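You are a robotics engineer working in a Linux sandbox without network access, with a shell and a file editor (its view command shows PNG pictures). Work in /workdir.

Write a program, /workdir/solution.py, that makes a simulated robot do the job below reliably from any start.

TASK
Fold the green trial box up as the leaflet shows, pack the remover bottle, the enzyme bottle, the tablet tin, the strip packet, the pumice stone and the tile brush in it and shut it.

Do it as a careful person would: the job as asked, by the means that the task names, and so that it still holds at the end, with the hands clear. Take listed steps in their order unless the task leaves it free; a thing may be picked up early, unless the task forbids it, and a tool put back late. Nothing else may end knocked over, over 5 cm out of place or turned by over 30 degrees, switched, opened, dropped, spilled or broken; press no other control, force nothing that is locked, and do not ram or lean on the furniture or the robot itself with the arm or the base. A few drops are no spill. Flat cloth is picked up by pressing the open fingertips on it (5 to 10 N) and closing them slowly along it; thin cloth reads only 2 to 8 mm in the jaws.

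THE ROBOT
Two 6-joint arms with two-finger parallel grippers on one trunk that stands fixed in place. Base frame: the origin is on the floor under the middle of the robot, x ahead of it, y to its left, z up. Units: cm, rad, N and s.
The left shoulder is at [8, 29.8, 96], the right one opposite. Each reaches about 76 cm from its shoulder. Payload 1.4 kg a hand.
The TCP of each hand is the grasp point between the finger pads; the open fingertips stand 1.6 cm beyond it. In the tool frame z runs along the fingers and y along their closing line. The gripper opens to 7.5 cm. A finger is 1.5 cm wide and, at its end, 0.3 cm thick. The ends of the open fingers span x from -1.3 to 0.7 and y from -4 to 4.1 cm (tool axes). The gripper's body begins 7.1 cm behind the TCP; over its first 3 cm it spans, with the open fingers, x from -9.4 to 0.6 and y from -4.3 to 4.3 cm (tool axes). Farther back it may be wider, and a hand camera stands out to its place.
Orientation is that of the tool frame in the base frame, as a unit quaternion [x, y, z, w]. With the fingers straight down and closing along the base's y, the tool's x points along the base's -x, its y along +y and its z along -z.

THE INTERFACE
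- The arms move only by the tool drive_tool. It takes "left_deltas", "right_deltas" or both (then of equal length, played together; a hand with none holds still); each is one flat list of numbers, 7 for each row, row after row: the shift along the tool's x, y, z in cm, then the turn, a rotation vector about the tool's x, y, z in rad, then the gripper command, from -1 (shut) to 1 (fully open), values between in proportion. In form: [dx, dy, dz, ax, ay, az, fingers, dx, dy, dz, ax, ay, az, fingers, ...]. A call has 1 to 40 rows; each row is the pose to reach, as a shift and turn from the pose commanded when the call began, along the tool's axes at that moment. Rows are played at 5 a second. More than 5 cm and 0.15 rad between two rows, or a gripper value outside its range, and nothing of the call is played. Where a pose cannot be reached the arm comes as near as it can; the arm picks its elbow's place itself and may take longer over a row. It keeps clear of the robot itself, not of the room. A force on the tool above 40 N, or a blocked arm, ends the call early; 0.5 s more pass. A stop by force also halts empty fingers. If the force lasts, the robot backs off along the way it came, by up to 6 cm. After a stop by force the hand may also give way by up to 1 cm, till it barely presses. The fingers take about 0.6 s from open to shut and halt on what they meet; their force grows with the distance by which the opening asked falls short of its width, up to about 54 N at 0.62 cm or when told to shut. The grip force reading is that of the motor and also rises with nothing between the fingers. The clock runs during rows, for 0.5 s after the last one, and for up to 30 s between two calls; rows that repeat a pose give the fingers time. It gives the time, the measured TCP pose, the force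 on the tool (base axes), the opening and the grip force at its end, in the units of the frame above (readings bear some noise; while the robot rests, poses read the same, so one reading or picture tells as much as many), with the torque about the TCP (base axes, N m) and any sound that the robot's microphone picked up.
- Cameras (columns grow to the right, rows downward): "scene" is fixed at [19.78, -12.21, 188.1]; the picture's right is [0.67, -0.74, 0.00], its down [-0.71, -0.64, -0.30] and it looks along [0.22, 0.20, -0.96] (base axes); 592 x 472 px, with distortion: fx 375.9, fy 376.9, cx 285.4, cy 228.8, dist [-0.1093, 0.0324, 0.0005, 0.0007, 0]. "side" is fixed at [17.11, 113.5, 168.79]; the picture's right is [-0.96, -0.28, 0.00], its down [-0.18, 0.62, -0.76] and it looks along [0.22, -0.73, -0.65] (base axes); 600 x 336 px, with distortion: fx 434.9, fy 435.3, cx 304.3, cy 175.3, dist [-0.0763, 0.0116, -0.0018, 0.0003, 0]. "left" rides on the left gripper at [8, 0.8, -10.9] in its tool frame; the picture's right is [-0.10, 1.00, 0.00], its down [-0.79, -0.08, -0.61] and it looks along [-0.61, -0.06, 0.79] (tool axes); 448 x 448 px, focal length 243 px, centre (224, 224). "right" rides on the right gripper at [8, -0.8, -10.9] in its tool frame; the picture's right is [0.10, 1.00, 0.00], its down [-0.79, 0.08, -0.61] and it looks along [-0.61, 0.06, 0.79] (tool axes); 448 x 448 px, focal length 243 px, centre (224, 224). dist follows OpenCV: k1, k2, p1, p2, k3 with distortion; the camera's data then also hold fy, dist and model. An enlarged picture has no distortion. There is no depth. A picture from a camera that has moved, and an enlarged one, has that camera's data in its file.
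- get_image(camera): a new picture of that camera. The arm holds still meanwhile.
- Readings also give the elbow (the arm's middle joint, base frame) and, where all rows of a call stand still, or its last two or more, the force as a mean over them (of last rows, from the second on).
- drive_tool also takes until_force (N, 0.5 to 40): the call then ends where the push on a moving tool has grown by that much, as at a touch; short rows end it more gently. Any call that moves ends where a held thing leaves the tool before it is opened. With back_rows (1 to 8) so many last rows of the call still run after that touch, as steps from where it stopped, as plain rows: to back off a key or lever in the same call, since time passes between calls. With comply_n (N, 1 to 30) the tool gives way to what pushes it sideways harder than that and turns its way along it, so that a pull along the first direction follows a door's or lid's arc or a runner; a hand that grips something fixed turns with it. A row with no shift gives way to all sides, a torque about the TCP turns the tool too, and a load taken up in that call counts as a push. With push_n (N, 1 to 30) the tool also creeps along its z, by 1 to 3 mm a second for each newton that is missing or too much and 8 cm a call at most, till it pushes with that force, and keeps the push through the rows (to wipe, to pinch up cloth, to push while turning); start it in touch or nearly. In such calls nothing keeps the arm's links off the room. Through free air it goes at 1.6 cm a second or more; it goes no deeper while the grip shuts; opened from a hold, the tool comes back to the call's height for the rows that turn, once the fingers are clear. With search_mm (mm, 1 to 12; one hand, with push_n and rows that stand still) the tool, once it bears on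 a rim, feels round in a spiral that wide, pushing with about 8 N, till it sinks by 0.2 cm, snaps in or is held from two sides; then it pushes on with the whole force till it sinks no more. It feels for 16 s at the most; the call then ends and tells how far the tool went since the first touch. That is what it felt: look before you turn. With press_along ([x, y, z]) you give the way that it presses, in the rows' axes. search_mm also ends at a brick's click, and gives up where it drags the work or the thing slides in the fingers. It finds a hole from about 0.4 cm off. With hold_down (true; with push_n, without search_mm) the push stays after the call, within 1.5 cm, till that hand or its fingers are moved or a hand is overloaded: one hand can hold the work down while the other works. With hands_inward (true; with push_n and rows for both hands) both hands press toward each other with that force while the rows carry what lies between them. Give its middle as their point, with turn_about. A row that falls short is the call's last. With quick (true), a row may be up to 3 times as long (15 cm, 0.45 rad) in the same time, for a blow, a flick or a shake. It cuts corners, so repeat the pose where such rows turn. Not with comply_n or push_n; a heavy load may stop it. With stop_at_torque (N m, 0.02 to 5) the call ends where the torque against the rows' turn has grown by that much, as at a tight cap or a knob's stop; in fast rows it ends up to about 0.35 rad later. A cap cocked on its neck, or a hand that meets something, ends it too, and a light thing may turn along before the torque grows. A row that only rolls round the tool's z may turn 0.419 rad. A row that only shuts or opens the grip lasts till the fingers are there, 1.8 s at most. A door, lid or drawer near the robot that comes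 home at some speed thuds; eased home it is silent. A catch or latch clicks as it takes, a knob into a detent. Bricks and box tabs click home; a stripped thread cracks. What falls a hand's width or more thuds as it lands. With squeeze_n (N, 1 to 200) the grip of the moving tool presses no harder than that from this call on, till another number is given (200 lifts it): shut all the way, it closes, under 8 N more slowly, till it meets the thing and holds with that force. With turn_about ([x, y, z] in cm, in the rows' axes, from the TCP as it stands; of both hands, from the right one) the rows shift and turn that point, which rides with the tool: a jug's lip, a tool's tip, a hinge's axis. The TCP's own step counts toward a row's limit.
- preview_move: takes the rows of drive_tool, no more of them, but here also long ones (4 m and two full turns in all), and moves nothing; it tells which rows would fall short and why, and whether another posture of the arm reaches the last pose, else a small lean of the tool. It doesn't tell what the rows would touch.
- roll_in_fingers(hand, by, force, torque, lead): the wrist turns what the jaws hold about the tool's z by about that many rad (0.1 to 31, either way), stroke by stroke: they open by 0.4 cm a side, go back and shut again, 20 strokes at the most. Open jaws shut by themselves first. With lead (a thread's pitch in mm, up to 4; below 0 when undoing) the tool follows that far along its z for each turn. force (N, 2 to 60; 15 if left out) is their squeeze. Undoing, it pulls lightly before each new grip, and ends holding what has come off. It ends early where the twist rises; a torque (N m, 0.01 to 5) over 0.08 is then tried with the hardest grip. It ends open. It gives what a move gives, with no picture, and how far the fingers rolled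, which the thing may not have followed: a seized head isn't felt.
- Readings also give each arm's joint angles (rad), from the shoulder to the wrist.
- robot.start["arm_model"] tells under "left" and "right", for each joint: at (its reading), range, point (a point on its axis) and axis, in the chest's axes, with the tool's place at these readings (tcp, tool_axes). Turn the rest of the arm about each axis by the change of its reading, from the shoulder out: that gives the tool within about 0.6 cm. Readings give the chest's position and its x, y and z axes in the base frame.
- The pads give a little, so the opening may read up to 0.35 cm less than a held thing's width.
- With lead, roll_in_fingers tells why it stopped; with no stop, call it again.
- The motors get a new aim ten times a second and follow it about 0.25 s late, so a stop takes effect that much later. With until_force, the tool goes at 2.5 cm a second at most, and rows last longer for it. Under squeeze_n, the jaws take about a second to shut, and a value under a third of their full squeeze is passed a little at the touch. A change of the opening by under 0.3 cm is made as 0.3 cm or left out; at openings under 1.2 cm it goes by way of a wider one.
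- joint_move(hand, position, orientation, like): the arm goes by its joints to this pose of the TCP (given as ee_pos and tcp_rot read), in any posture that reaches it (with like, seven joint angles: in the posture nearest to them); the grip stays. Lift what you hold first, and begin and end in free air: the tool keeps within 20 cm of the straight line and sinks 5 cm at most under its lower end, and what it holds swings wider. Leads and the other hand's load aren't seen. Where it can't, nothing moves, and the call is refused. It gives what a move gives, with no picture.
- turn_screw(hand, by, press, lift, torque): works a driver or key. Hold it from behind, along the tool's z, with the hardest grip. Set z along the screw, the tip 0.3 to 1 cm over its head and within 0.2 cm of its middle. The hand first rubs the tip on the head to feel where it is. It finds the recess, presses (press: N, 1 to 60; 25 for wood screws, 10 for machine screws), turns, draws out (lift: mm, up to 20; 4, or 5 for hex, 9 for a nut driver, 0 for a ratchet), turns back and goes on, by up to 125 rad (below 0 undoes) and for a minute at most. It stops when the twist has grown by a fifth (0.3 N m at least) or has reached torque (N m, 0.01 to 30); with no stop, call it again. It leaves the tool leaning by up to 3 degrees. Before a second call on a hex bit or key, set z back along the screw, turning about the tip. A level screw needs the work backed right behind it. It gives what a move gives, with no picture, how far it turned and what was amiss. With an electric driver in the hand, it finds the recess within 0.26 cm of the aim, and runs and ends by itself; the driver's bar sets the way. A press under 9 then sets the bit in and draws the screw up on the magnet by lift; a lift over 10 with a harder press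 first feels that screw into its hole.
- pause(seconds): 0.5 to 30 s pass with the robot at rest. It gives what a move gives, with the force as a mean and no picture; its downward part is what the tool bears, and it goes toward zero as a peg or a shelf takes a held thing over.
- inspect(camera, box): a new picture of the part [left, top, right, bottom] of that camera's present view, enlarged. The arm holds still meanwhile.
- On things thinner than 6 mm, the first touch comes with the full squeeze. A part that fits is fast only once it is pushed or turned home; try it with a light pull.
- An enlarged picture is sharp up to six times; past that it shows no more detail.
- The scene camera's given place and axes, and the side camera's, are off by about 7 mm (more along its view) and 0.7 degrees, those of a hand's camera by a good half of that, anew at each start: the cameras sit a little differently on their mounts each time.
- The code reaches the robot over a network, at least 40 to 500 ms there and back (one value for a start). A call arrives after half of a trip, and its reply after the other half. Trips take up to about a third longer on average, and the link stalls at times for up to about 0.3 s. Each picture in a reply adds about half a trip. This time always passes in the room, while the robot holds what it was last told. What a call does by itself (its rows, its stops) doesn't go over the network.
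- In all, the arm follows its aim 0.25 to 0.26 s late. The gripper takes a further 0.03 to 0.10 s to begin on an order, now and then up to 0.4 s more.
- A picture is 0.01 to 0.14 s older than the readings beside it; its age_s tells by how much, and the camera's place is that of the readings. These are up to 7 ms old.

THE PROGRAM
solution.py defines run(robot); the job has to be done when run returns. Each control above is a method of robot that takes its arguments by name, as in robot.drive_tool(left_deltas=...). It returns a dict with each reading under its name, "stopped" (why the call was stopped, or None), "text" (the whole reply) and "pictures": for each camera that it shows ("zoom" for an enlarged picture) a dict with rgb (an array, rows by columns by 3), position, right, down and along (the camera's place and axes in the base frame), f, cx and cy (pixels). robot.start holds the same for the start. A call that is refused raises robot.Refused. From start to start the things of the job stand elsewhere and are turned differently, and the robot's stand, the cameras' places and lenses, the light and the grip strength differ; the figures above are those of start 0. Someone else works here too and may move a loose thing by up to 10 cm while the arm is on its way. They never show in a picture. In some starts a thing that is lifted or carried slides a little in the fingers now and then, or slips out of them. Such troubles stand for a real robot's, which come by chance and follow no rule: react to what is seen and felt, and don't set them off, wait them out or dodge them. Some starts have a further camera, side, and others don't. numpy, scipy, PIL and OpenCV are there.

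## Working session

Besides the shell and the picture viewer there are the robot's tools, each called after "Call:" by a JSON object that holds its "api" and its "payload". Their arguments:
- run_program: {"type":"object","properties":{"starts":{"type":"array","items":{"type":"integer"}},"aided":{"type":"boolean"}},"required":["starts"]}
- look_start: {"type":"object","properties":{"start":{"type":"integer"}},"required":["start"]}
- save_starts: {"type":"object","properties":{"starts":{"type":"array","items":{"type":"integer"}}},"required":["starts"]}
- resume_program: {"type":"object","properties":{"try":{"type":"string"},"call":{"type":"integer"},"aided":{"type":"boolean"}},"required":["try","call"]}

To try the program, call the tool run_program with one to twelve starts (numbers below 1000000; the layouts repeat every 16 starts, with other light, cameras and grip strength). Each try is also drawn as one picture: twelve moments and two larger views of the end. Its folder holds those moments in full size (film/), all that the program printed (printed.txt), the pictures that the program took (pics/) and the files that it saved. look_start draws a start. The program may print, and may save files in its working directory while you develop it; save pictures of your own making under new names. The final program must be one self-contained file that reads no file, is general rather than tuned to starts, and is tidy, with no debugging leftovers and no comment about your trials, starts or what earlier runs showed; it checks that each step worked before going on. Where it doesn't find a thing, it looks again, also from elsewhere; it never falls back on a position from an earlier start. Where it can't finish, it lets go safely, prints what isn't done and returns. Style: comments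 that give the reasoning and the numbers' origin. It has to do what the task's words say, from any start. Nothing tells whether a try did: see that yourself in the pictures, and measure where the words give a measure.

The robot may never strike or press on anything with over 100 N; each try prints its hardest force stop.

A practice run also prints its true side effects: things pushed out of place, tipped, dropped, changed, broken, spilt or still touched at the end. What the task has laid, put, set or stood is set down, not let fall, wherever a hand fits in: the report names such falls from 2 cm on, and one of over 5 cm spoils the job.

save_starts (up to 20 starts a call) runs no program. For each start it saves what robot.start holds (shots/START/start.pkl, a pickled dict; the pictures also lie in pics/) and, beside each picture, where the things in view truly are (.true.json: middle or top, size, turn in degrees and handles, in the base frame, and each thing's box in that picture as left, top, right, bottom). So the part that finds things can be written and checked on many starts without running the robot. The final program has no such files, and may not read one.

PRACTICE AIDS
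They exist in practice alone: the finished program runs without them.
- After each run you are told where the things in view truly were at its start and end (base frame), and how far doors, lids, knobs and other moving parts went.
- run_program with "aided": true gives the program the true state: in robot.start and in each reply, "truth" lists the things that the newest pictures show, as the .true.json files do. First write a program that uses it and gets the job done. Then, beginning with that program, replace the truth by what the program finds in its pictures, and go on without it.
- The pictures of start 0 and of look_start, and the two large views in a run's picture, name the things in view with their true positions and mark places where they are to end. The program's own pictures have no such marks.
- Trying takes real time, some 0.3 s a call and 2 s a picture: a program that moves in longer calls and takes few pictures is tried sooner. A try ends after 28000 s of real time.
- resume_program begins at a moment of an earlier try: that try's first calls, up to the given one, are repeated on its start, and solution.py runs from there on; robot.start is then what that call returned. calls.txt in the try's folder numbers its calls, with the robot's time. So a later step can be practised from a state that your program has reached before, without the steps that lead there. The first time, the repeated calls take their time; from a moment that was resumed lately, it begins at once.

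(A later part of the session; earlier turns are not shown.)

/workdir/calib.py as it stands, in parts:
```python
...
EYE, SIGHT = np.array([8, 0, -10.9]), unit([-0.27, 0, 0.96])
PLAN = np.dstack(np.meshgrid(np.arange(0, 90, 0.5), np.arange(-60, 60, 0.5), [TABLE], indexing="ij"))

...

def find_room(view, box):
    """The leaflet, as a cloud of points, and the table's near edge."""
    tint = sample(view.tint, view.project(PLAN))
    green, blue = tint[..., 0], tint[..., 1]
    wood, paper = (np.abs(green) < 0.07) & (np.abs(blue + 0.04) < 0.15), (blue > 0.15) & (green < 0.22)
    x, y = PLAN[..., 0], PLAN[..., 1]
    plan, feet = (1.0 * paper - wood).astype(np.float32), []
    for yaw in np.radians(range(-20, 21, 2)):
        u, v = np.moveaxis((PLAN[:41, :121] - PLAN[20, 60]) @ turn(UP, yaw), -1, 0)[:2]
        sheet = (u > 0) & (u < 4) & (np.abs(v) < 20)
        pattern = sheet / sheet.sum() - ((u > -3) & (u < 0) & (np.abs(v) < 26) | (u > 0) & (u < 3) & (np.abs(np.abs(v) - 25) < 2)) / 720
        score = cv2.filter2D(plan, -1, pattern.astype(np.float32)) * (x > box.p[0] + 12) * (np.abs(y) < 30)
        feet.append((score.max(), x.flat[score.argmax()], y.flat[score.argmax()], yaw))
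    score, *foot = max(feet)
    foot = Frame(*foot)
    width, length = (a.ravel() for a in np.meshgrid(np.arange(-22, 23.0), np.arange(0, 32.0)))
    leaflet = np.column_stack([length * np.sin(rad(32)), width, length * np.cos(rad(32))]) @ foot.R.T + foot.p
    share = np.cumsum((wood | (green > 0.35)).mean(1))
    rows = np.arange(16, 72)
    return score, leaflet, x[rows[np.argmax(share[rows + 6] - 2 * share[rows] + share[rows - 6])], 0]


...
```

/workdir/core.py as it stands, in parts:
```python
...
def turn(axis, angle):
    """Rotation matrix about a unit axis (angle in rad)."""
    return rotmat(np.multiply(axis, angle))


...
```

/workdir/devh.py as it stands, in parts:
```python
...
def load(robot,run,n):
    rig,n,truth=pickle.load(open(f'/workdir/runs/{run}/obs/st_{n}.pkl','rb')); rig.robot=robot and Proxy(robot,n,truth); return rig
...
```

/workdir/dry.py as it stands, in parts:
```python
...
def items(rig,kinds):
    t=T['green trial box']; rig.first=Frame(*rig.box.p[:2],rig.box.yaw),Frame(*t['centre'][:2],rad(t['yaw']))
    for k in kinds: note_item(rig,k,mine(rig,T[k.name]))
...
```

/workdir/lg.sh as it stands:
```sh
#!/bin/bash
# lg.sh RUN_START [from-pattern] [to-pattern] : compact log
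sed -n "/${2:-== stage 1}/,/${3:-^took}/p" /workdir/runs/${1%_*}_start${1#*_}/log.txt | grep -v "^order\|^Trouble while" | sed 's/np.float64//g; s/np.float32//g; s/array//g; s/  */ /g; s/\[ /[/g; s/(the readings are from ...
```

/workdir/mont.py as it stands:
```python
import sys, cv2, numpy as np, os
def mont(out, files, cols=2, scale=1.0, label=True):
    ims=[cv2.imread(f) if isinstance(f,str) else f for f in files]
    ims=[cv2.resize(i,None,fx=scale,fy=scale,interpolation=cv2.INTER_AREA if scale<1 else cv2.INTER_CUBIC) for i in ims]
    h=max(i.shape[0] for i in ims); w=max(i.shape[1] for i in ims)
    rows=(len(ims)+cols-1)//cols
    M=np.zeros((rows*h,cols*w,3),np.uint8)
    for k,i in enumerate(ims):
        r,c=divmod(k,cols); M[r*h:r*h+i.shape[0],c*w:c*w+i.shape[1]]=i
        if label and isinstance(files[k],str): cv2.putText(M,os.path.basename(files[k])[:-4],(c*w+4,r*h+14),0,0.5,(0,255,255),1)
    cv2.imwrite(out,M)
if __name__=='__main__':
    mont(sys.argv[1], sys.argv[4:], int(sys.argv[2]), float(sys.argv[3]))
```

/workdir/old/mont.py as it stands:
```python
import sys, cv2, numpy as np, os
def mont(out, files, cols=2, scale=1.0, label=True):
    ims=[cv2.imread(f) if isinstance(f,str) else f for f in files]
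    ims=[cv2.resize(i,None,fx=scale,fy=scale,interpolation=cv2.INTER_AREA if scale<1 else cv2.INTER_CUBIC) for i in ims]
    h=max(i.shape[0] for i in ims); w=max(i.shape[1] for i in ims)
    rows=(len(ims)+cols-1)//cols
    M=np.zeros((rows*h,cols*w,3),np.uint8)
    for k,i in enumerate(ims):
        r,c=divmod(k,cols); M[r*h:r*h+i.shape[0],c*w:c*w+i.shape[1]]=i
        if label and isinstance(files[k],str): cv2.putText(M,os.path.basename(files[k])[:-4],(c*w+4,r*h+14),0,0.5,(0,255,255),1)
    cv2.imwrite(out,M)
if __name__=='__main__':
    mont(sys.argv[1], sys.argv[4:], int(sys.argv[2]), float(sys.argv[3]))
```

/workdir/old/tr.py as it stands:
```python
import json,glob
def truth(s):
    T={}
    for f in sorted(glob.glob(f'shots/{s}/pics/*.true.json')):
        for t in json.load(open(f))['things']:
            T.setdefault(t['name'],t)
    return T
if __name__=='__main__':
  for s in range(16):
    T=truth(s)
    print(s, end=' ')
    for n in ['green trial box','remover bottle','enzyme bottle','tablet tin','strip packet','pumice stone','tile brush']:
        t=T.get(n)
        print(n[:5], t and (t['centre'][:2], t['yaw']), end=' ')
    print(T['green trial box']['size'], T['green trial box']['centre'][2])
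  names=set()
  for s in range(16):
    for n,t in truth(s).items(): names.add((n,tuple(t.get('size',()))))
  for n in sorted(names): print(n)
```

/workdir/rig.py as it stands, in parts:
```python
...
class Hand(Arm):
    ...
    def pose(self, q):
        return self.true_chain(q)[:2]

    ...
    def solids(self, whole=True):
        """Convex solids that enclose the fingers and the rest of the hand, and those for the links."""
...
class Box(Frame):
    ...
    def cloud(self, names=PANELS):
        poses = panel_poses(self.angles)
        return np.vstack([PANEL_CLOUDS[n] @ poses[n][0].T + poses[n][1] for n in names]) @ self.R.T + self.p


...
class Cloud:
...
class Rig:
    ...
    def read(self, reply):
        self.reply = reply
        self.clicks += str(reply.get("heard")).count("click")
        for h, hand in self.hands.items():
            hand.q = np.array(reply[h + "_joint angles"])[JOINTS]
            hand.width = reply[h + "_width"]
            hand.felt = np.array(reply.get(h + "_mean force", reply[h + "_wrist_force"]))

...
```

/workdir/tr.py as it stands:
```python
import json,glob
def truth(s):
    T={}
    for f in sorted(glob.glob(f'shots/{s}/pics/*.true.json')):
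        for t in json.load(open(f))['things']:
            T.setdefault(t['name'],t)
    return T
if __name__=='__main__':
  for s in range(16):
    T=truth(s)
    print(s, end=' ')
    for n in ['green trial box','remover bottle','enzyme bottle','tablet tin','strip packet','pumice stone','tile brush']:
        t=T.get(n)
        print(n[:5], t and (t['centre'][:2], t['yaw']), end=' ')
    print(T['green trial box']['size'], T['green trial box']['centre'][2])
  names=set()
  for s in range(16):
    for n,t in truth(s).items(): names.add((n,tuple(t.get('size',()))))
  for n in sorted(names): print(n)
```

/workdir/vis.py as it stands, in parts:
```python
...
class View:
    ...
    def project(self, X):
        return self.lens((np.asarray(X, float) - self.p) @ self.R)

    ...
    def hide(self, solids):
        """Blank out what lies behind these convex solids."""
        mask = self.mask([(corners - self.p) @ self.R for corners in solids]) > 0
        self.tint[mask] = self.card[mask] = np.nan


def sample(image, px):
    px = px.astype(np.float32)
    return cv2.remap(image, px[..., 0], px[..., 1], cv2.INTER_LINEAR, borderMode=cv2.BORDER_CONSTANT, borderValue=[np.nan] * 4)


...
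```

```bash
cd /workdir && ./lg.sh 061_0 "fold the near" | grep -v "^ observe 0\|^PLAN take\|^grasp\|^ sweep\|^PLAN"; grep -h "^room\|^CAL\|^blank" runs/061_start{0,6,11,13}/log.txt | sed 's/np.float64//g; s/np.float32//g; s/array//g; s/  */ /g' | cut -c1-90 | grep -v CAL
```

```text
STEP fold the near @90 t219 12:35
side left [-10.15 0. 0. ] [0.21 0.74 -0.64] [0.23 -0.67 -0.71]
 hold right [6. -6. 0.] [-0.37 -0.59 -0.32] [6.15 -4.85 21.74]
 [95 t236] est [39.81 8.83] -27.5 {} err [0.02 -0.21 0.15] TRUE 
 down [-0.66 -0.03 0. ] level -0.35
 [98] pried: near=9
 overbent 11 143 [-0.36 0.11 0.18] [-6.94 4.85 14.47]
 overbent 14 149 [-0.1 0.12 -0.13] [-5.54 4.03 15.04]
 overbent 17 153 [0.09 0.2 -0.38] [-7. 2.55 7.67]
 [113] overbent: near=156 nBE=-64 nFE=-64
 [118 t290] est [39.95 8.77] -27.7 {'near': 92} err [0.18 -0.19 1.04] TRUE near=93 nBE=-35 nFE=-35
STEP move the blank @118 t290 12:37
 [122 t301] VISBAD ['pose'] [40.39 8.55] -26.9 {} err [0.67 -0.18 1.81] TRUE near=93 nBE=-35 nFE=-35
 gripped left [-10.15 0. 3.4 ] 0.22
 [127 t313] est [38.8 -0.6] 4.2 {} err [0.22 -0.15 0.91] TRUE near=89 nBE=-35 nFE=-35
STEP fold the far @127 t313 12:38
side left [10.15 7. 0. ] [-0.14 0.74 -0.65] [-0.15 -0.67 -0.73]
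 hold right [-2. -2. 0.] [0.11 -0.4 0.01] [-5.33 -1.83 24.27]
 [133 t337] est [38.81 -0.61] 4.1 {} err [0.23 -0.17 0.81] TRUE near=89 nFE=-35
 down [-0.28 0.19 0. ] level -0.19
 [136] pried: far=6 near=89 nFE=-35
 overbent 11 144 [0.24 0.37 0.22] [7.53 0.71 8.26]
 overbent 14 154 [-0.29 0.56 -0.38] [5.27 2.74 14.5 ]
 [152] overbent: far=157 fBE=-61 fFE=-66 near=89 nFE=-35
 observe 1 ['scene', 'left', 'right', 'side'] 392 [0.72 0.63 1. 0.85] [0.06 0.1 ] [53.72] [0.04 0.08] 0.4
 [158 t391] est [38.85 -0.53] 4.5 {'far': 97} err [0.27 -0.08 1.19] TRUE far=94 fBE=-34 fFE=-37 near=89 nFE=-35
STEP == stage 2 @158 t391 12:41
STEP fold the far back ear @158 t391 12:41
 hold right [0. -14. 0.] [-0.26 -0.17 0.13] [-0.06 0.37 16.18]
ear far back ear [-0.34 -0.94 0. ] [0. 0. -1.] [0, 0, 0]
 [163 t409] VISBAD ['pose'] [39.35 -0.55] 5.5 {} err [0.77 -0.13 2.15] TRUE fBE=-34 fFE=-37 nFE=-35
 at [0.86 -0.38 0.28] [-1.89 0.97 0.47]
 [165] held: far=90 fBE=-34 fFE=-37 nFE=-35
 [168 t420] VISBAD ['pose'] [39.36 -0.45] 5.6 {'fBE': -33} err [0.78 -0.04 2.25] TRUE fBE=-34 fFE=-37 nFE=-35
STEP fold the far back ear @168 t420 12:42
ear far back ear [-0.34 -0.94 0. ] [0. 0. -1.] [0, 0, 0]
 [171 t424] VISBAD ['pose'] [39.38 -0.55] 5.6 {} err [0.79 -0.14 2.32] TRUE far=90 fBE=-34 fFE=-37 nFE=-35
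 at [0.73 -0.11 0.24] [-2.11 1.35 0.62]
 [173] held: far=84 fBE=152 fFE=-37 nFE=-35
 [176 t436] VISBAD ['pose'] [39.44 -0.64] 5.3 {'fBE': 85} err [0.85 -0.23 2.04] TRUE fBE=86 fFE=-37 nFE=-35
STEP fold the near back ear @176 t436 12:43
ear near back ear [0.36 0.79 -0.5 ] [-0.06 -0.51 -0.86] [(0.07), 0, 0]
 [179 t446] VISBAD ['pose'] [39.21 -0.6 ] 5.2 {} err [0.63 -0.18 1.94] TRUE fFE=-37 near=89 nBE=-35 nFE=-35
 at [-0.61 0.33 -0.14] [-0.95 2.08 0.9 ]
 [181] held: fBE=86 fFE=-37 near=89 nBE=151
 [184 t457] est [38.97 -0.61] 4.7 {'nBE': 84} err [0.38 -0.17 1.4 ] TRUE fBE=86 fFE=-37 nBE=86 nFE=-35
STEP fold the far front ear @184 t457 12:43
 hold left [0. 14. 0.] [-0.21 0.1 0.01] [0.3 0.35 16.6 ]
ear far front ear [0. 1. 0.] [-0.14 0. -0.99] [0, 0, 0]
 [190 t476] est [38.97 -0.52] 3.8 {} err [0.39 -0.08 0.52] TRUE far=84 fBE=86 fFE=-37 nBE=86
 at [0.9 0.39 0.25] [-2.13 -1.17 0.36]
 [192] held: far=84 fBE=86 fFE=-38 nBE=86
 [195 t486] VISBAD ['far front ear', 'pose'] [39.02 -0.47] 4.7 {'fFE': 94} err [0.44 -0.04 1.42] TRUE fBE=86 fFE=-38 nBE=86
STEP fold the far front ear @195 t486 12:44
ear far front ear [-0.34 0.94 0. ] [0. 0. -1.] [0, 0, 0]
 [198 t492] VISBAD ['pose'] [39.07 -0.31] 5.0 {} err [0.51 0.13 1.72] TRUE far=84 fBE=86 fFE=-38 nBE=86
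 at [0.77 0.01 0.35] [-2.31 -1.63 0.79]
 [200] held: far=84 fBE=86 fFE=152 nBE=86
 [203 t503] est [38.98 -0.46] 4.5 {'fFE': 83} err [0.4 -0.03 1.18] TRUE fBE=86 fFE=86 nBE=86
STEP fold the near front ear @203 t503 12:45
ear near front ear [0.36 -0.79 -0.5 ] [-0.06 0.51 -0.86] [(0.07), 0, 0]
 [206 t514] est [38.71 -0.48] 3.8 {} err [0.13 -0.03 0.49] TRUE fBE=86 near=85 nBE=86 nFE=-35
 at [-6.63 -5.94 2.75] [0.77 -13.03 23.78]
 [208] held: fBE=86 nBE=85 nFE=-34
 [211 t526] est [38.57 -0.58] 3.8 {'nFE': -29} err [-0.01 -0.12 0.48] TRUE fBE=86 near=86 nBE=85 nFE=-28
STEP fold the near front ear @211 t526 12:46
ear near front ear [0.36 -0.79 -0.5 ] [-0.06 0.51 -0.86] [(0.07), 0, 0]
 [214 t529] est [38.53 -0.53] 3.9 {} err [-0.05 -0.07 0.57] TRUE fBE=86 near=86 nBE=85 nFE=-28
 at [-0.75 -0.25 -0.09] [1.26 -0.6 0.48]
 [216] held: fBE=86 near=84 nBE=85 nFE=152
 [219 t540] est [38.78 -0.58] 4.2 {'nFE': 84} err [0.19 -0.13 0.9 ] TRUE fBE=86 nBE=85 nFE=86
STEP == stage 3 @219 t540 12:47
 hold left [0. 4. 0.] [-0.53 0.65 -0.34] [-1.19 3.17 22.87]
 [226 t563] est [38.65 -0.64] 3.9 {} err [0.06 -0.18 0.57] TRUE far=84 fBE=86 fFE=86 near=83 nBE=85 nFE=86
 nudged [-0.28 -0.43 -0.59]
 [228] nudged: far=92 fBE=86 fFE=78 near=83 nBE=85
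 hold left [0. 4. 0.] [-0.13 0.26 -0.02] [-0.44 0.05 19.02]
 [236 t593] est [38.55 -0.54] 3.7 {} err [-0.03 -0.08 0.38] TRUE far=92 fBE=86 fFE=78 near=83 nBE=85 nFE=86
 nudged [0.28 0.12 0.08]
 [238] nudged: far=92 fBE=86 near=92 nBE=85 nFE=86
STEP fold the front @239 t601 12:48
front [0. -20.29 0. ] [-1. 0. -0.] [0. 0.71 -0.71]
 [242 t607] est [38.62 -0.52] 3.8 {} err [0.04 -0.07 0.53] TRUE far=92 fBE=86 near=92 nBE=85
 down [-0.21 -0.15 0. ] level -0.03
 [245] pried: far=90 fBE=86 near=92 nBE=85
 under [0.33 -3.59 0.13] [1.23 -15.74 2.25]
 up [0.03 1.2 0.84]
 [249] held: far=90 fBE=86 fFE=79 near=92 nBE=85 nFE=86
 observe 1 ['scene', 'right', 'side'] 289 [1. 0.97 0.88] [0.06 0.07] [98.29] [-0.06 0.05] -0.1
 [253 t634] est [38.56 -0.47] 3.7 {'front': 0} err [-0.02 -0.01 0.41] TRUE far=90 fBE=86 near=92 nBE=85
STEP fold the front @253 t634 12:50
front [0. -20.29 0. ] [-1. 0. -0.] [0. 0.71 -0.71]
 [256 t640] est [38.62 -0.57] 3.8 {} err [0.04 -0.11 0.54] TRUE far=90 fBE=86 near=92 nBE=85
 down [-0.28 -0.02 0. ] level -0.07
 [259] pried: far=89 fBE=86 front=3 near=91 nBE=85
 under [-0.14 0.35 0.64] [2.24 -3.34 -1.24]
 up [-0.01 0.42 0.32]
 [263] held: far=85 fBE=86 front=90 inner=3 nBE=85 nFE=90 top=5
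 observe 1 ['scene', 'right', 'side'] 412 [0.73 0.51 1. ] [0.08 0.07] [90.23] [0.07 -0.03] 0.1
 [267 t667] est [38.69 -0.6 ] 3.9 {'front': 49} err [0.11 -0.14 0.63] TRUE far=85 fBE=85 front=48 near=90 nBE=85
STEP == stage 4 @267 t667 12:52
STEP roll the inner wall over @267 t667 12:52
 hold left [0. 7.5 0. ] [-0.5 0.59 -0.4 ] [-1.68 2.75 21.32]
 [273 t684] VISBAD ['pose'] [39.3 -0.58] 5.2 {} err [0.72 -0.16 1.95] TRUE far=85 fBE=85 front=48 near=90 nBE=85
STOP stopped in row 40 (right hand): the held thing left the tool [] [('left', ([-2.77, 4.05, 23.53]), (4.2), (3.6)), ('right', ([-3.2 , -5.67, 5.91]), (4.2), (8.8))]
 shut [-0.05 -8.86 2.75] 1.18 [-0.2 -4.3 5.5] 0
 [276] shut: back=4 fBE=85 fFE=90 front=90 inner=108 nBE=85 nFE=90 top=73
 # 277 ['heard:click, click']
 drag [-0.17 -8.9 1.21] 1.49 [-0.51 -4.41 11.34] 2
 pressed [-0.35 -8.92 5.44] [0.22 0.24 18.59] 2
 observe 1 ['scene', 'right', 'side'] 240 [0.85 1. 0.98] [0.14 0.05] [0.35] [0.36 0.02] 1.1
realign [0.25 -6.54 3.61 -6.11 7.92 2.35]
 observe 2 ['scene', 'right', 'side', 'right'] 377 [0.65 1. 1. 0.98] [0.11 0.04] [25.19] [0.19 -0. ] 0.8
 [286 t716] est [38.76 -0.46] 4.1 {'front': 105} err [0.17 -0.21 0.78] TRUE far=90 fBE=85 inner=100 near=90 nBE=85 top=79
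STEP == stage 5 @286 t716 12:53
STEP fold the back @286 t716 12:53
tip left [0. -8.8 2.2] 85
 [291 t731] est [38.59 -0.45] 3.7 {} err [-0. -0.19 0.42] TRUE far=90 fBE=85 fFE=90 front=90 inner=100 near=90 nFE=90 top=79
 wall left [4.08 -2.78 10.35] 0.0
TROUBLE the fingers missed the front wall
 [295 t747] VISBAD ['pose'] [39.37 -0.27] 5.2 {'back': -1} err [0.79 -0.06 1.94] TRUE 
STEP fold the back @295 t747 12:54
tip left [0. -8.8 2.2] 85
 [298 t753] est [38.44 -0.45] 3.4 {} err [-0.15 -0.18 0.1 ] TRUE far=90 fBE=85 fFE=90 front=90 inner=100 near=90 nFE=90 top=79
 wall left [4.24 -2.78 10.49] 0.0
TROUBLE the fingers missed the front wall
 [302 t769] VISBAD ['pose'] [39.39 -0.31] 5.3 {'back': -1} err [0.8 -0.09 1.95] TRUE 
STEP fold the back @302 t769 12:55
tip left [0. -8.8 2.2] 85
 [305 t776] est [38.59 -0.63] 3.9 {} err [-0. -0.37 0.6 ] TRUE far=90 fBE=85 fFE=90 front=90 inner=100 near=90 nFE=90 top=79
 wall left [4.18 -2.89 10.5 ] 0.0
TROUBLE the fingers missed the front wall
 [309 t792] VISBAD ['pose'] [39.37 -0.3 ] 5.3 {'back': 0} err [0.79 -0.09 2. ] TRUE 
STEP fold the back @309 t792 12:55
tip left [0. -8.8 2.2] 85
 [312 t798] est [38.48 -0.73] 3.8 {} err [-0.13 -0.47 0.46] TRUE far=90 fBE=85 fFE=90 front=90 inner=100 near=90 nFE=90 top=79
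 wall left [4.17 -2.77 10.63] 0.0
TROUBLE the fingers missed the front wall
 [316 t814] VISBAD ['pose'] [39.4 -0.35] 5.3 {'back': 0} err [0.81 -0.13 1.98] TRUE 
FAILED 5 couldn't fold the back ['fold_back:89', 'crease:26', 'persist:22']
took 1702 s, cpu 57 calls,real,robot: {'drive_tool': [176.0, 1315.0, 798.0], 'get_image': [89.0, 160.0, 0.0], 'inspect': [50.0, 120.0, 0.0], 'pause': [2.0, 39.0, 22.0], '
blank [39.77 8.84] -27.6 293 [1. 1.]
room [((1.7), ([67.5, 14. ]), (23.0)), ((1.7), ([67.5, 13.5]), (23.0))]
blank [30.04 -1.44] 14.9 210 [0.98 1. ]
room [((1.51), ([53. , 5.5]), (15.0)), ((1.35), ([53. , 1.5]), (19.5))]
blank [52.52 3.98] 22.3 417 [1. 1.]
room [((1.58), ([75.5, 10. ]), (29.0)), ((1.55), ([75.5, 9.5]), (29.0))]
blank [41.58 2.89] -32.3 405 [1. 1.]
room [((1.58), ([67.5, 8.5]), (20.0)), ((1.5), ([67.5, 11. ]), (20.5))]
```

```bash
cd /workdir
ls runs/061_start10/pics | head -12; grep "PLAN take the pumice\|^grasp" runs/061_start13/log.txt | tail -4 | cut -c1-150; grep STOP runs/061_start13/log.txt | head -1 | sed 's/np.float64//g; s/array//g' | cut -c180-400
F=$(ls runs/061_start10/pics/*scene.png | sed -n 3p); G=$(ls runs/061_start10/pics/*side.png | sed -n 3p); python3 mont.py v/a.png 2 1.0 $F $G
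```

```text
000_left.json
000_left.png
000_right.json
000_right.png
000_scene.json
000_scene.png
000_side.json
000_side.png
003_scene.json
003_scene.png
004_side.json
004_side.png
PLAN take the pumice stone -0.6 2.7
grasp left [-0.26  0.   -0.97] [0.  0.  0.7]
PLAN take the pumice stone -2.9 1.0
grasp left [-0.5   0.   -0.87] [1.5 0.  0.7]
[-0.5,  0.1,  0.2]), (7.5), (6.0)), ('right', ([-0.2, -2.4,  5.4]), (7.5), (13.3))]
```

```bash
cd /workdir && python3 mont.py v/a.png 2 1.0 runs/061_start10/pics/003_scene.png runs/061_start10/pics/004_side.png && echo ok
```

```text
ok
```

View /workdir/v/a.png

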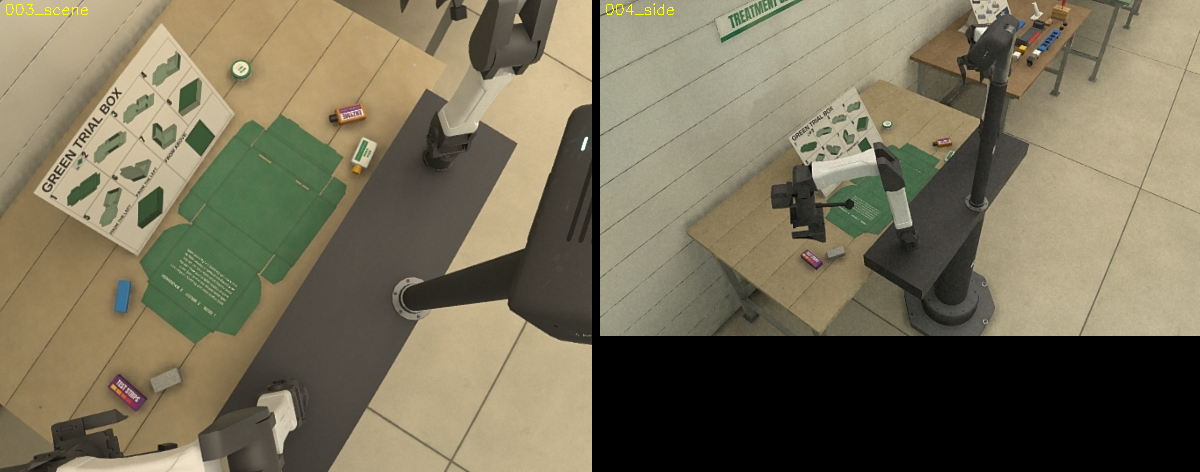

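```bash
cd /workdir && python3 - <<'E'
s=open('calib.py').read()
a=s.index('def find_room'); b=s.index('    score, *foot = max(feet)')
s=s[:a]+'''def find_room(view, box):
    """The leaflet, as a cloud of points, and the table's near edge."""
    tint = sample(view.tint, view.project(PLAN))
    green, blue = tint[..., 0], tint[..., 1]
    blank = Cloud(box.cloud()).tree.query(PLAN, distance_upper_bound=2)[0] < 1
    wood, paper = (np.abs(green) < 0.07) & (np.abs(blue + 0.04) < 0.15) | blank & (green > 0.2), (blue > 0.15) & (green < 0.22)
    x, y = PLAN[..., 0], PLAN[..., 1]
    plan, feet = (1.0 * paper - wood).astype(np.float32), []
    for yaw in np.radians(range(-20, 21, 2)):
        u, v, _ = np.moveaxis((PLAN[:41, :121] - PLAN[20, 60]) @ turn(UP, yaw), -1, 0)
        strip = (u > 0) & (u < 4)
        sheet, before, flanks = strip & (np.abs(v) < LEAFLET_WIDTH / 2), (u > -3) & (u < 0) & (np.abs(v) < 26), strip & (np.abs(np.abs(v) - LEAFLET_WIDTH / 2 - 2.5) < 2)
        pattern = sheet / sheet.sum() - 0.6 * before / before.sum() - 0.4 * flanks / flanks.sum()
        score = cv2.filter2D(plan, -1, pattern.astype(np.float32)) * (x > box.p[0] + 12) * (x < 82) * (np.abs(y) < 30)
        feet.append((score.max(), x.flat[score.argmax()], y.flat[score.argmax()], yaw))
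'''+s[b:]
s=s.replace("PLAN = np.dstack","LEAFLET_WIDTH = 44\nPLAN = np.dstack")
open('calib.py','w').write(s)
E
cat > /tmp/room.py <<'E'
import sys,os; sys.path.insert(0,'/workdir'); os.chdir('/workdir')
import pickle,glob,json
from tr import truth
from job import *
import calib
from PIL import Image
np.set_printoptions(precision=1,suppress=True,linewidth=200)
ims=[]
for N in range(16):
    t=truth(N)['green trial box']; box=Box(*t['centre'][:2],rad(t['yaw']))
    S=pickle.load(open(f'shots/{N}/start.pkl','rb')); rig=Rig(type('R',(),dict(start=S)))
    out=[]
    for c,v in rig.fixed.items():
        v.hide([np.array(list(product(*zip(*PLATE)))), *(s for h in rig.hands.values() for s in h.solids())])
        r=find_room(v,box); out.append((c,round(float(r[0]),2),r[1][22,:2],float(r[2])))
        if c=='scene':
            im=np.clip(v.rgb[:,:,::-1],0,255).astype(np.uint8).copy(); L=r[1].reshape(32,45,3)
            cv2.polylines(im,[v.project(L[[0,0,-1,-1],[0,-1,-1,0]]).round().astype(np.int32)],True,(0,0,255),1)
            cv2.polylines(im,[v.project([[r[2],y,74] for y in range(-60,61,10)]).round().astype(np.int32)],False,(255,0,0),1)
            ims.append(cv2.resize(im,(400,320),interpolation=cv2.INTER_AREA))
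    print(N,out)
cv2.imwrite('v/a.png',np.vstack([np.hstack(ims[i:i+4]) for i in range(0,16,4)]))
E
python3 /tmp/room.py | sed 's/array//g'
```

```text
0 [('scene', 1.57, ([66.5, 14.5]), 16.0), ('side', 1.6, ([68. , 12.5]), 16.0)]
1 [('scene', 1.72, ([68.,  8.]), 21.0), ('side', 1.48, ([67. ,  8.5]), 20.0)]
2 [('scene', 1.67, ([62.5, 10. ]), 15.5), ('side', 1.73, ([63., 10.]), 15.0)]
3 [('scene', 1.14, ([68. ,  7.5]), 18.5), ('side', 1.63, ([61.5,  7. ]), 16.0)]
4 [('scene', 1.64, ([55.5,  8. ]), 14.0), ('side', 1.42, ([56. ,  9.5]), 19.5)]
5 [('scene', 0.71, ([73., 20.]), 29.5), ('side', 1.39, ([73.5, 21. ]), 25.5)]
6 [('scene', 1.72, ([53.5,  4.5]), 15.5), ('side', 1.26, ([51.,  5.]), 18.5)]
7 [('scene', 1.67, ([61., 15.]), 16.0), ('side', 1.56, ([62.5, 17. ]), 16.5)]
8 [('scene', 1.58, ([64., -4.]), 24.5), ('side', 1.36, ([64., -7.]), 23.0)]
9 [('scene', 1.63, ([72., -6.]), 24.0), ('side', 1.71, ([72., -8.]), 23.0)]
10 [('scene', 0.62, ([55. ,  9.5]), 16.5), ('side', 0.93, ([ 76., -10.]), 21.0)]
11 [('scene', 1.42, ([75., 12.]), 15.5), ('side', 1.63, ([76.5,  9. ]), 29.5)]
12 [('scene', 1.67, ([ 69., -22.]), 26.5), ('side', 1.71, ([ 67., -21.]), 24.5)]
13 [('scene', 1.52, ([67. , 10.5]), 20.0), ('side', 1.29, ([66.5,  9.5]), 20.0)]
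14 [('scene', 0.84, ([59., 10.]), 19.5), ('side', 1.32, ([58.5,  7.5]), 15.0)]
15 [('scene', 1.35, ([68., -9.]), 13.5), ('side', 1.64, ([69. , -6.5]), 29.0)]
```

View /workdir/v/a.png

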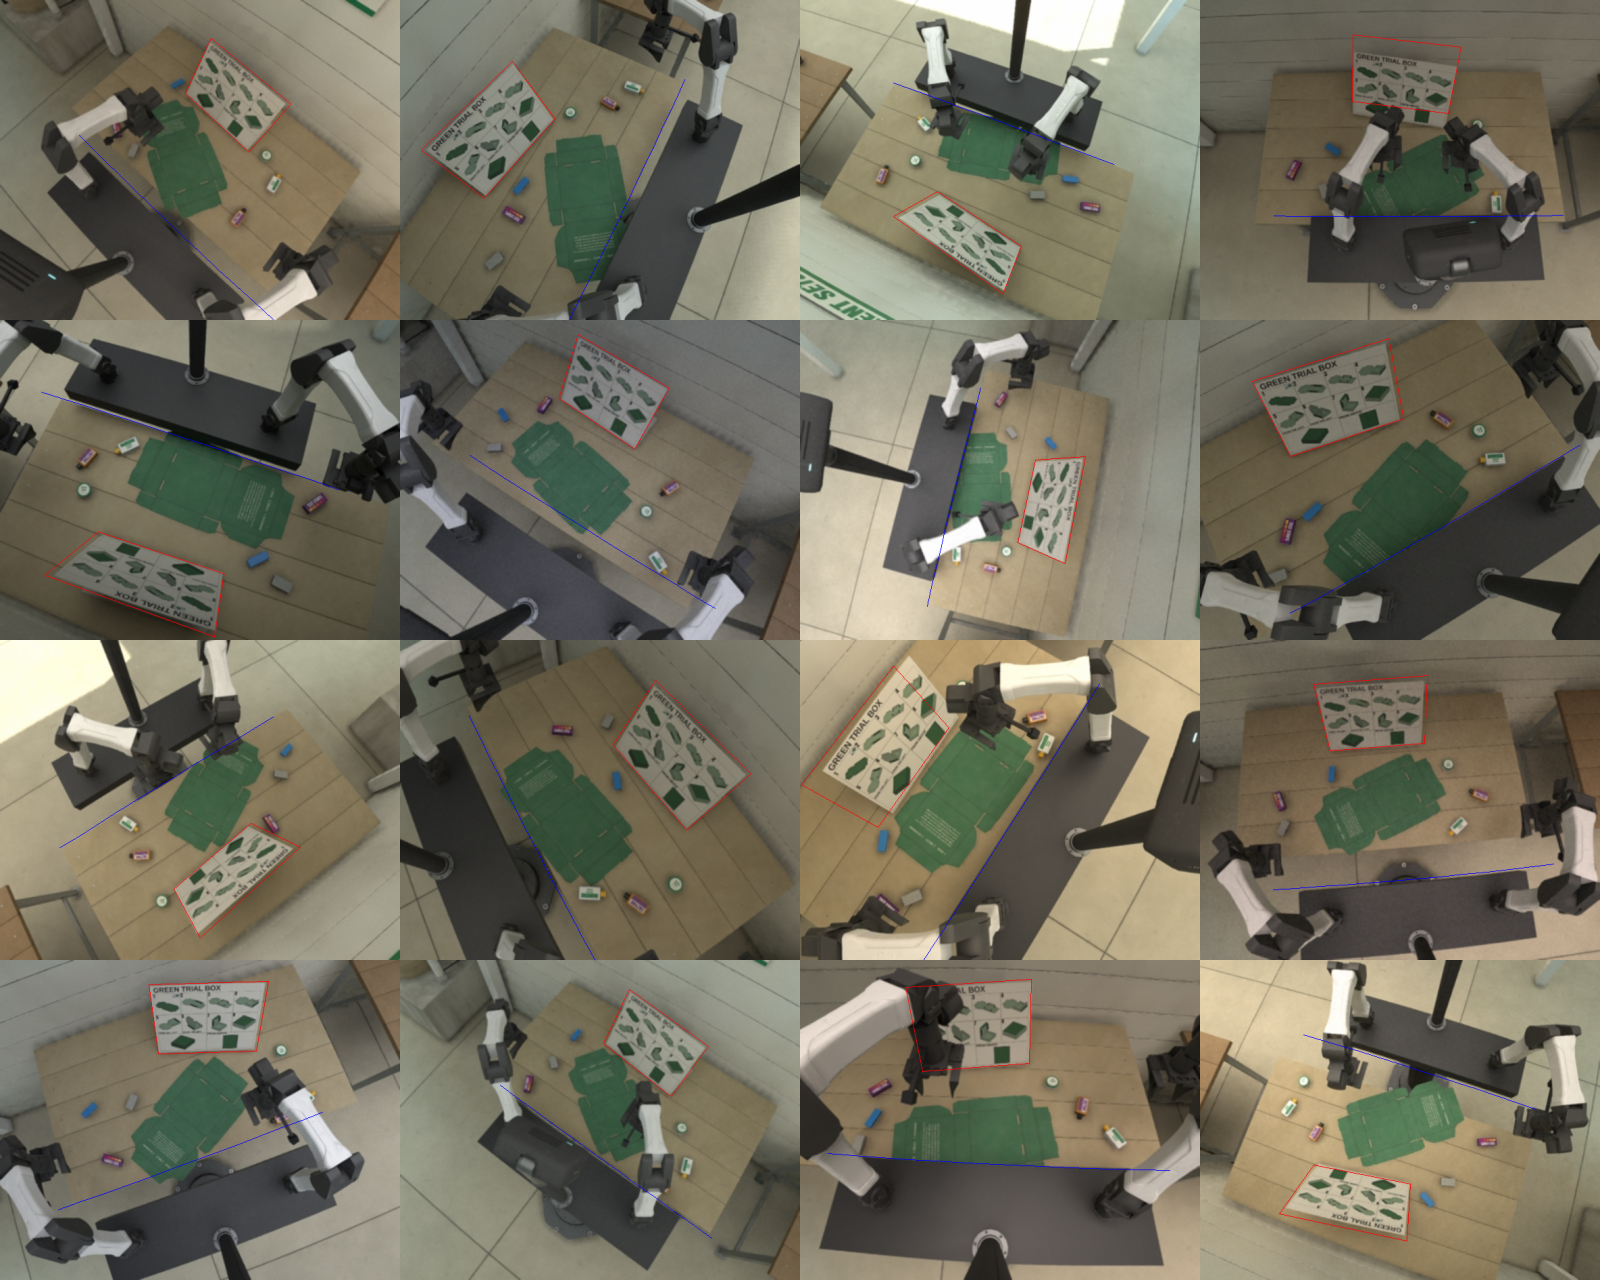

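```bash
cd /workdir && sed -n 105,113p runs/061_start13/calls.txt | cut -c1-200; ls runs/061_start13/pics | grep "^1[01][0-9].*png" | tr '\n' ' '; ls runs/061_start11/pics | grep "^10[0-9].*png" | tr '\n' ' '; python3 mont.py v/a.png 4 0.9 runs/061_start13/pics/106_left.png runs/061_start13/pics/109_left.png runs/061_start11/pics/099_right.png runs/061_start11/pics/102_right.png
```

```text
105 259.1 s inspect
106 259.3 s get_image
107 262.1 s drive_tool
108 268.9 s drive_tool
109 269.0 s get_image
110 270.2 s drive_tool
111 273.0 s drive_tool
112 279.3 s drive_tool
113 280.1 s joint_move
108_left.png 112_zoom.png 113_left.png 114_right.png 118_zoom.png 119_left.png 105_zoom.png 107_right.png [ WARN:0@0.013] global loadsave.cpp:275 findDecoder imread_('runs/061_start13/pics/106_left.png'): can't open/read file: check file path/integrity
[ WARN:0@0.013] global loadsave.cpp:275 findDecoder imread_('runs/061_start13/pics/109_left.png'): can't open/read file: check file path/integrity
[ WARN:0@0.022] global loadsave.cpp:275 findDecoder imread_('runs/061_start11/pics/102_right.png'): can't open/read file: check file path/integrity
Traceback (most recent call last):
  File "/workdir/mont.py", line 13, in <module>
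    mont(sys.argv[1], sys.argv[4:], int(sys.argv[2]), float(sys.argv[3]))
    ~~~~^^^^^^^^^^^^^^^^^^^^^^^^^^^^^^^^^^^^^^^^^^^^^^^^^^^^^^^^^^^^^^^^^
  File "/workdir/mont.py", line 4, in mont
    ims=[cv2.resize(i,None,fx=scale,fy=scale,interpolation=cv2.INTER_AREA if scale<1 else cv2.INTER_CUBIC) for i in ims]
         ~~~~~~~~~~^^^^^^^^^^^^^^^^^^^^^^^^^^^^^^^^^^^^^^^^^^^^^^^^^^^^^^^^^^^^^^^^^^^^^^^^^^^^^^^^^^^^^^^
cv2.error: OpenCV(4.12.0) /io/opencv/modules/imgproc/src/resize.cpp:4208: error: (-215:Assertion failed) !ssize.empty() in function 'resize'
```

```bash
cd /workdir && ls runs/061_start13/pics | grep png | sed -n 30,62p | tr '\n' ' '; python3 mont.py v/a.png 3 1.0 runs/061_start13/pics/108_left.png runs/061_start11/pics/099_right.png 2>&1 | tail -1
```

```text
058_right.png 060_right.png 063_right.png 065_right.png 068_right.png 070_right.png 073_right.png 075_right.png 078_zoom.png 079_zoom.png 080_zoom.png 086_zoom.png 087_left.png 091_left.png 108_left.png 112_zoom.png 113_left.png 114_right.png 118_zoom.png 119_left.png 124_zoom.png 125_left.png 131_zoom.png 132_left.png 136_left.png 143_zoom.png 144_zoom.png 149_zoom.png 150_left.png 153_left.png 158_left.png 161_zoom.png 162_left.png 
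```

```bash
cd /workdir && python3 mont.py v/a.png 3 1.0 runs/061_start13/pics/091_left.png runs/061_start13/pics/132_left.png runs/061_start13/pics/136_left.png 2>&1 | tail -1
```

```text
(no output)
```

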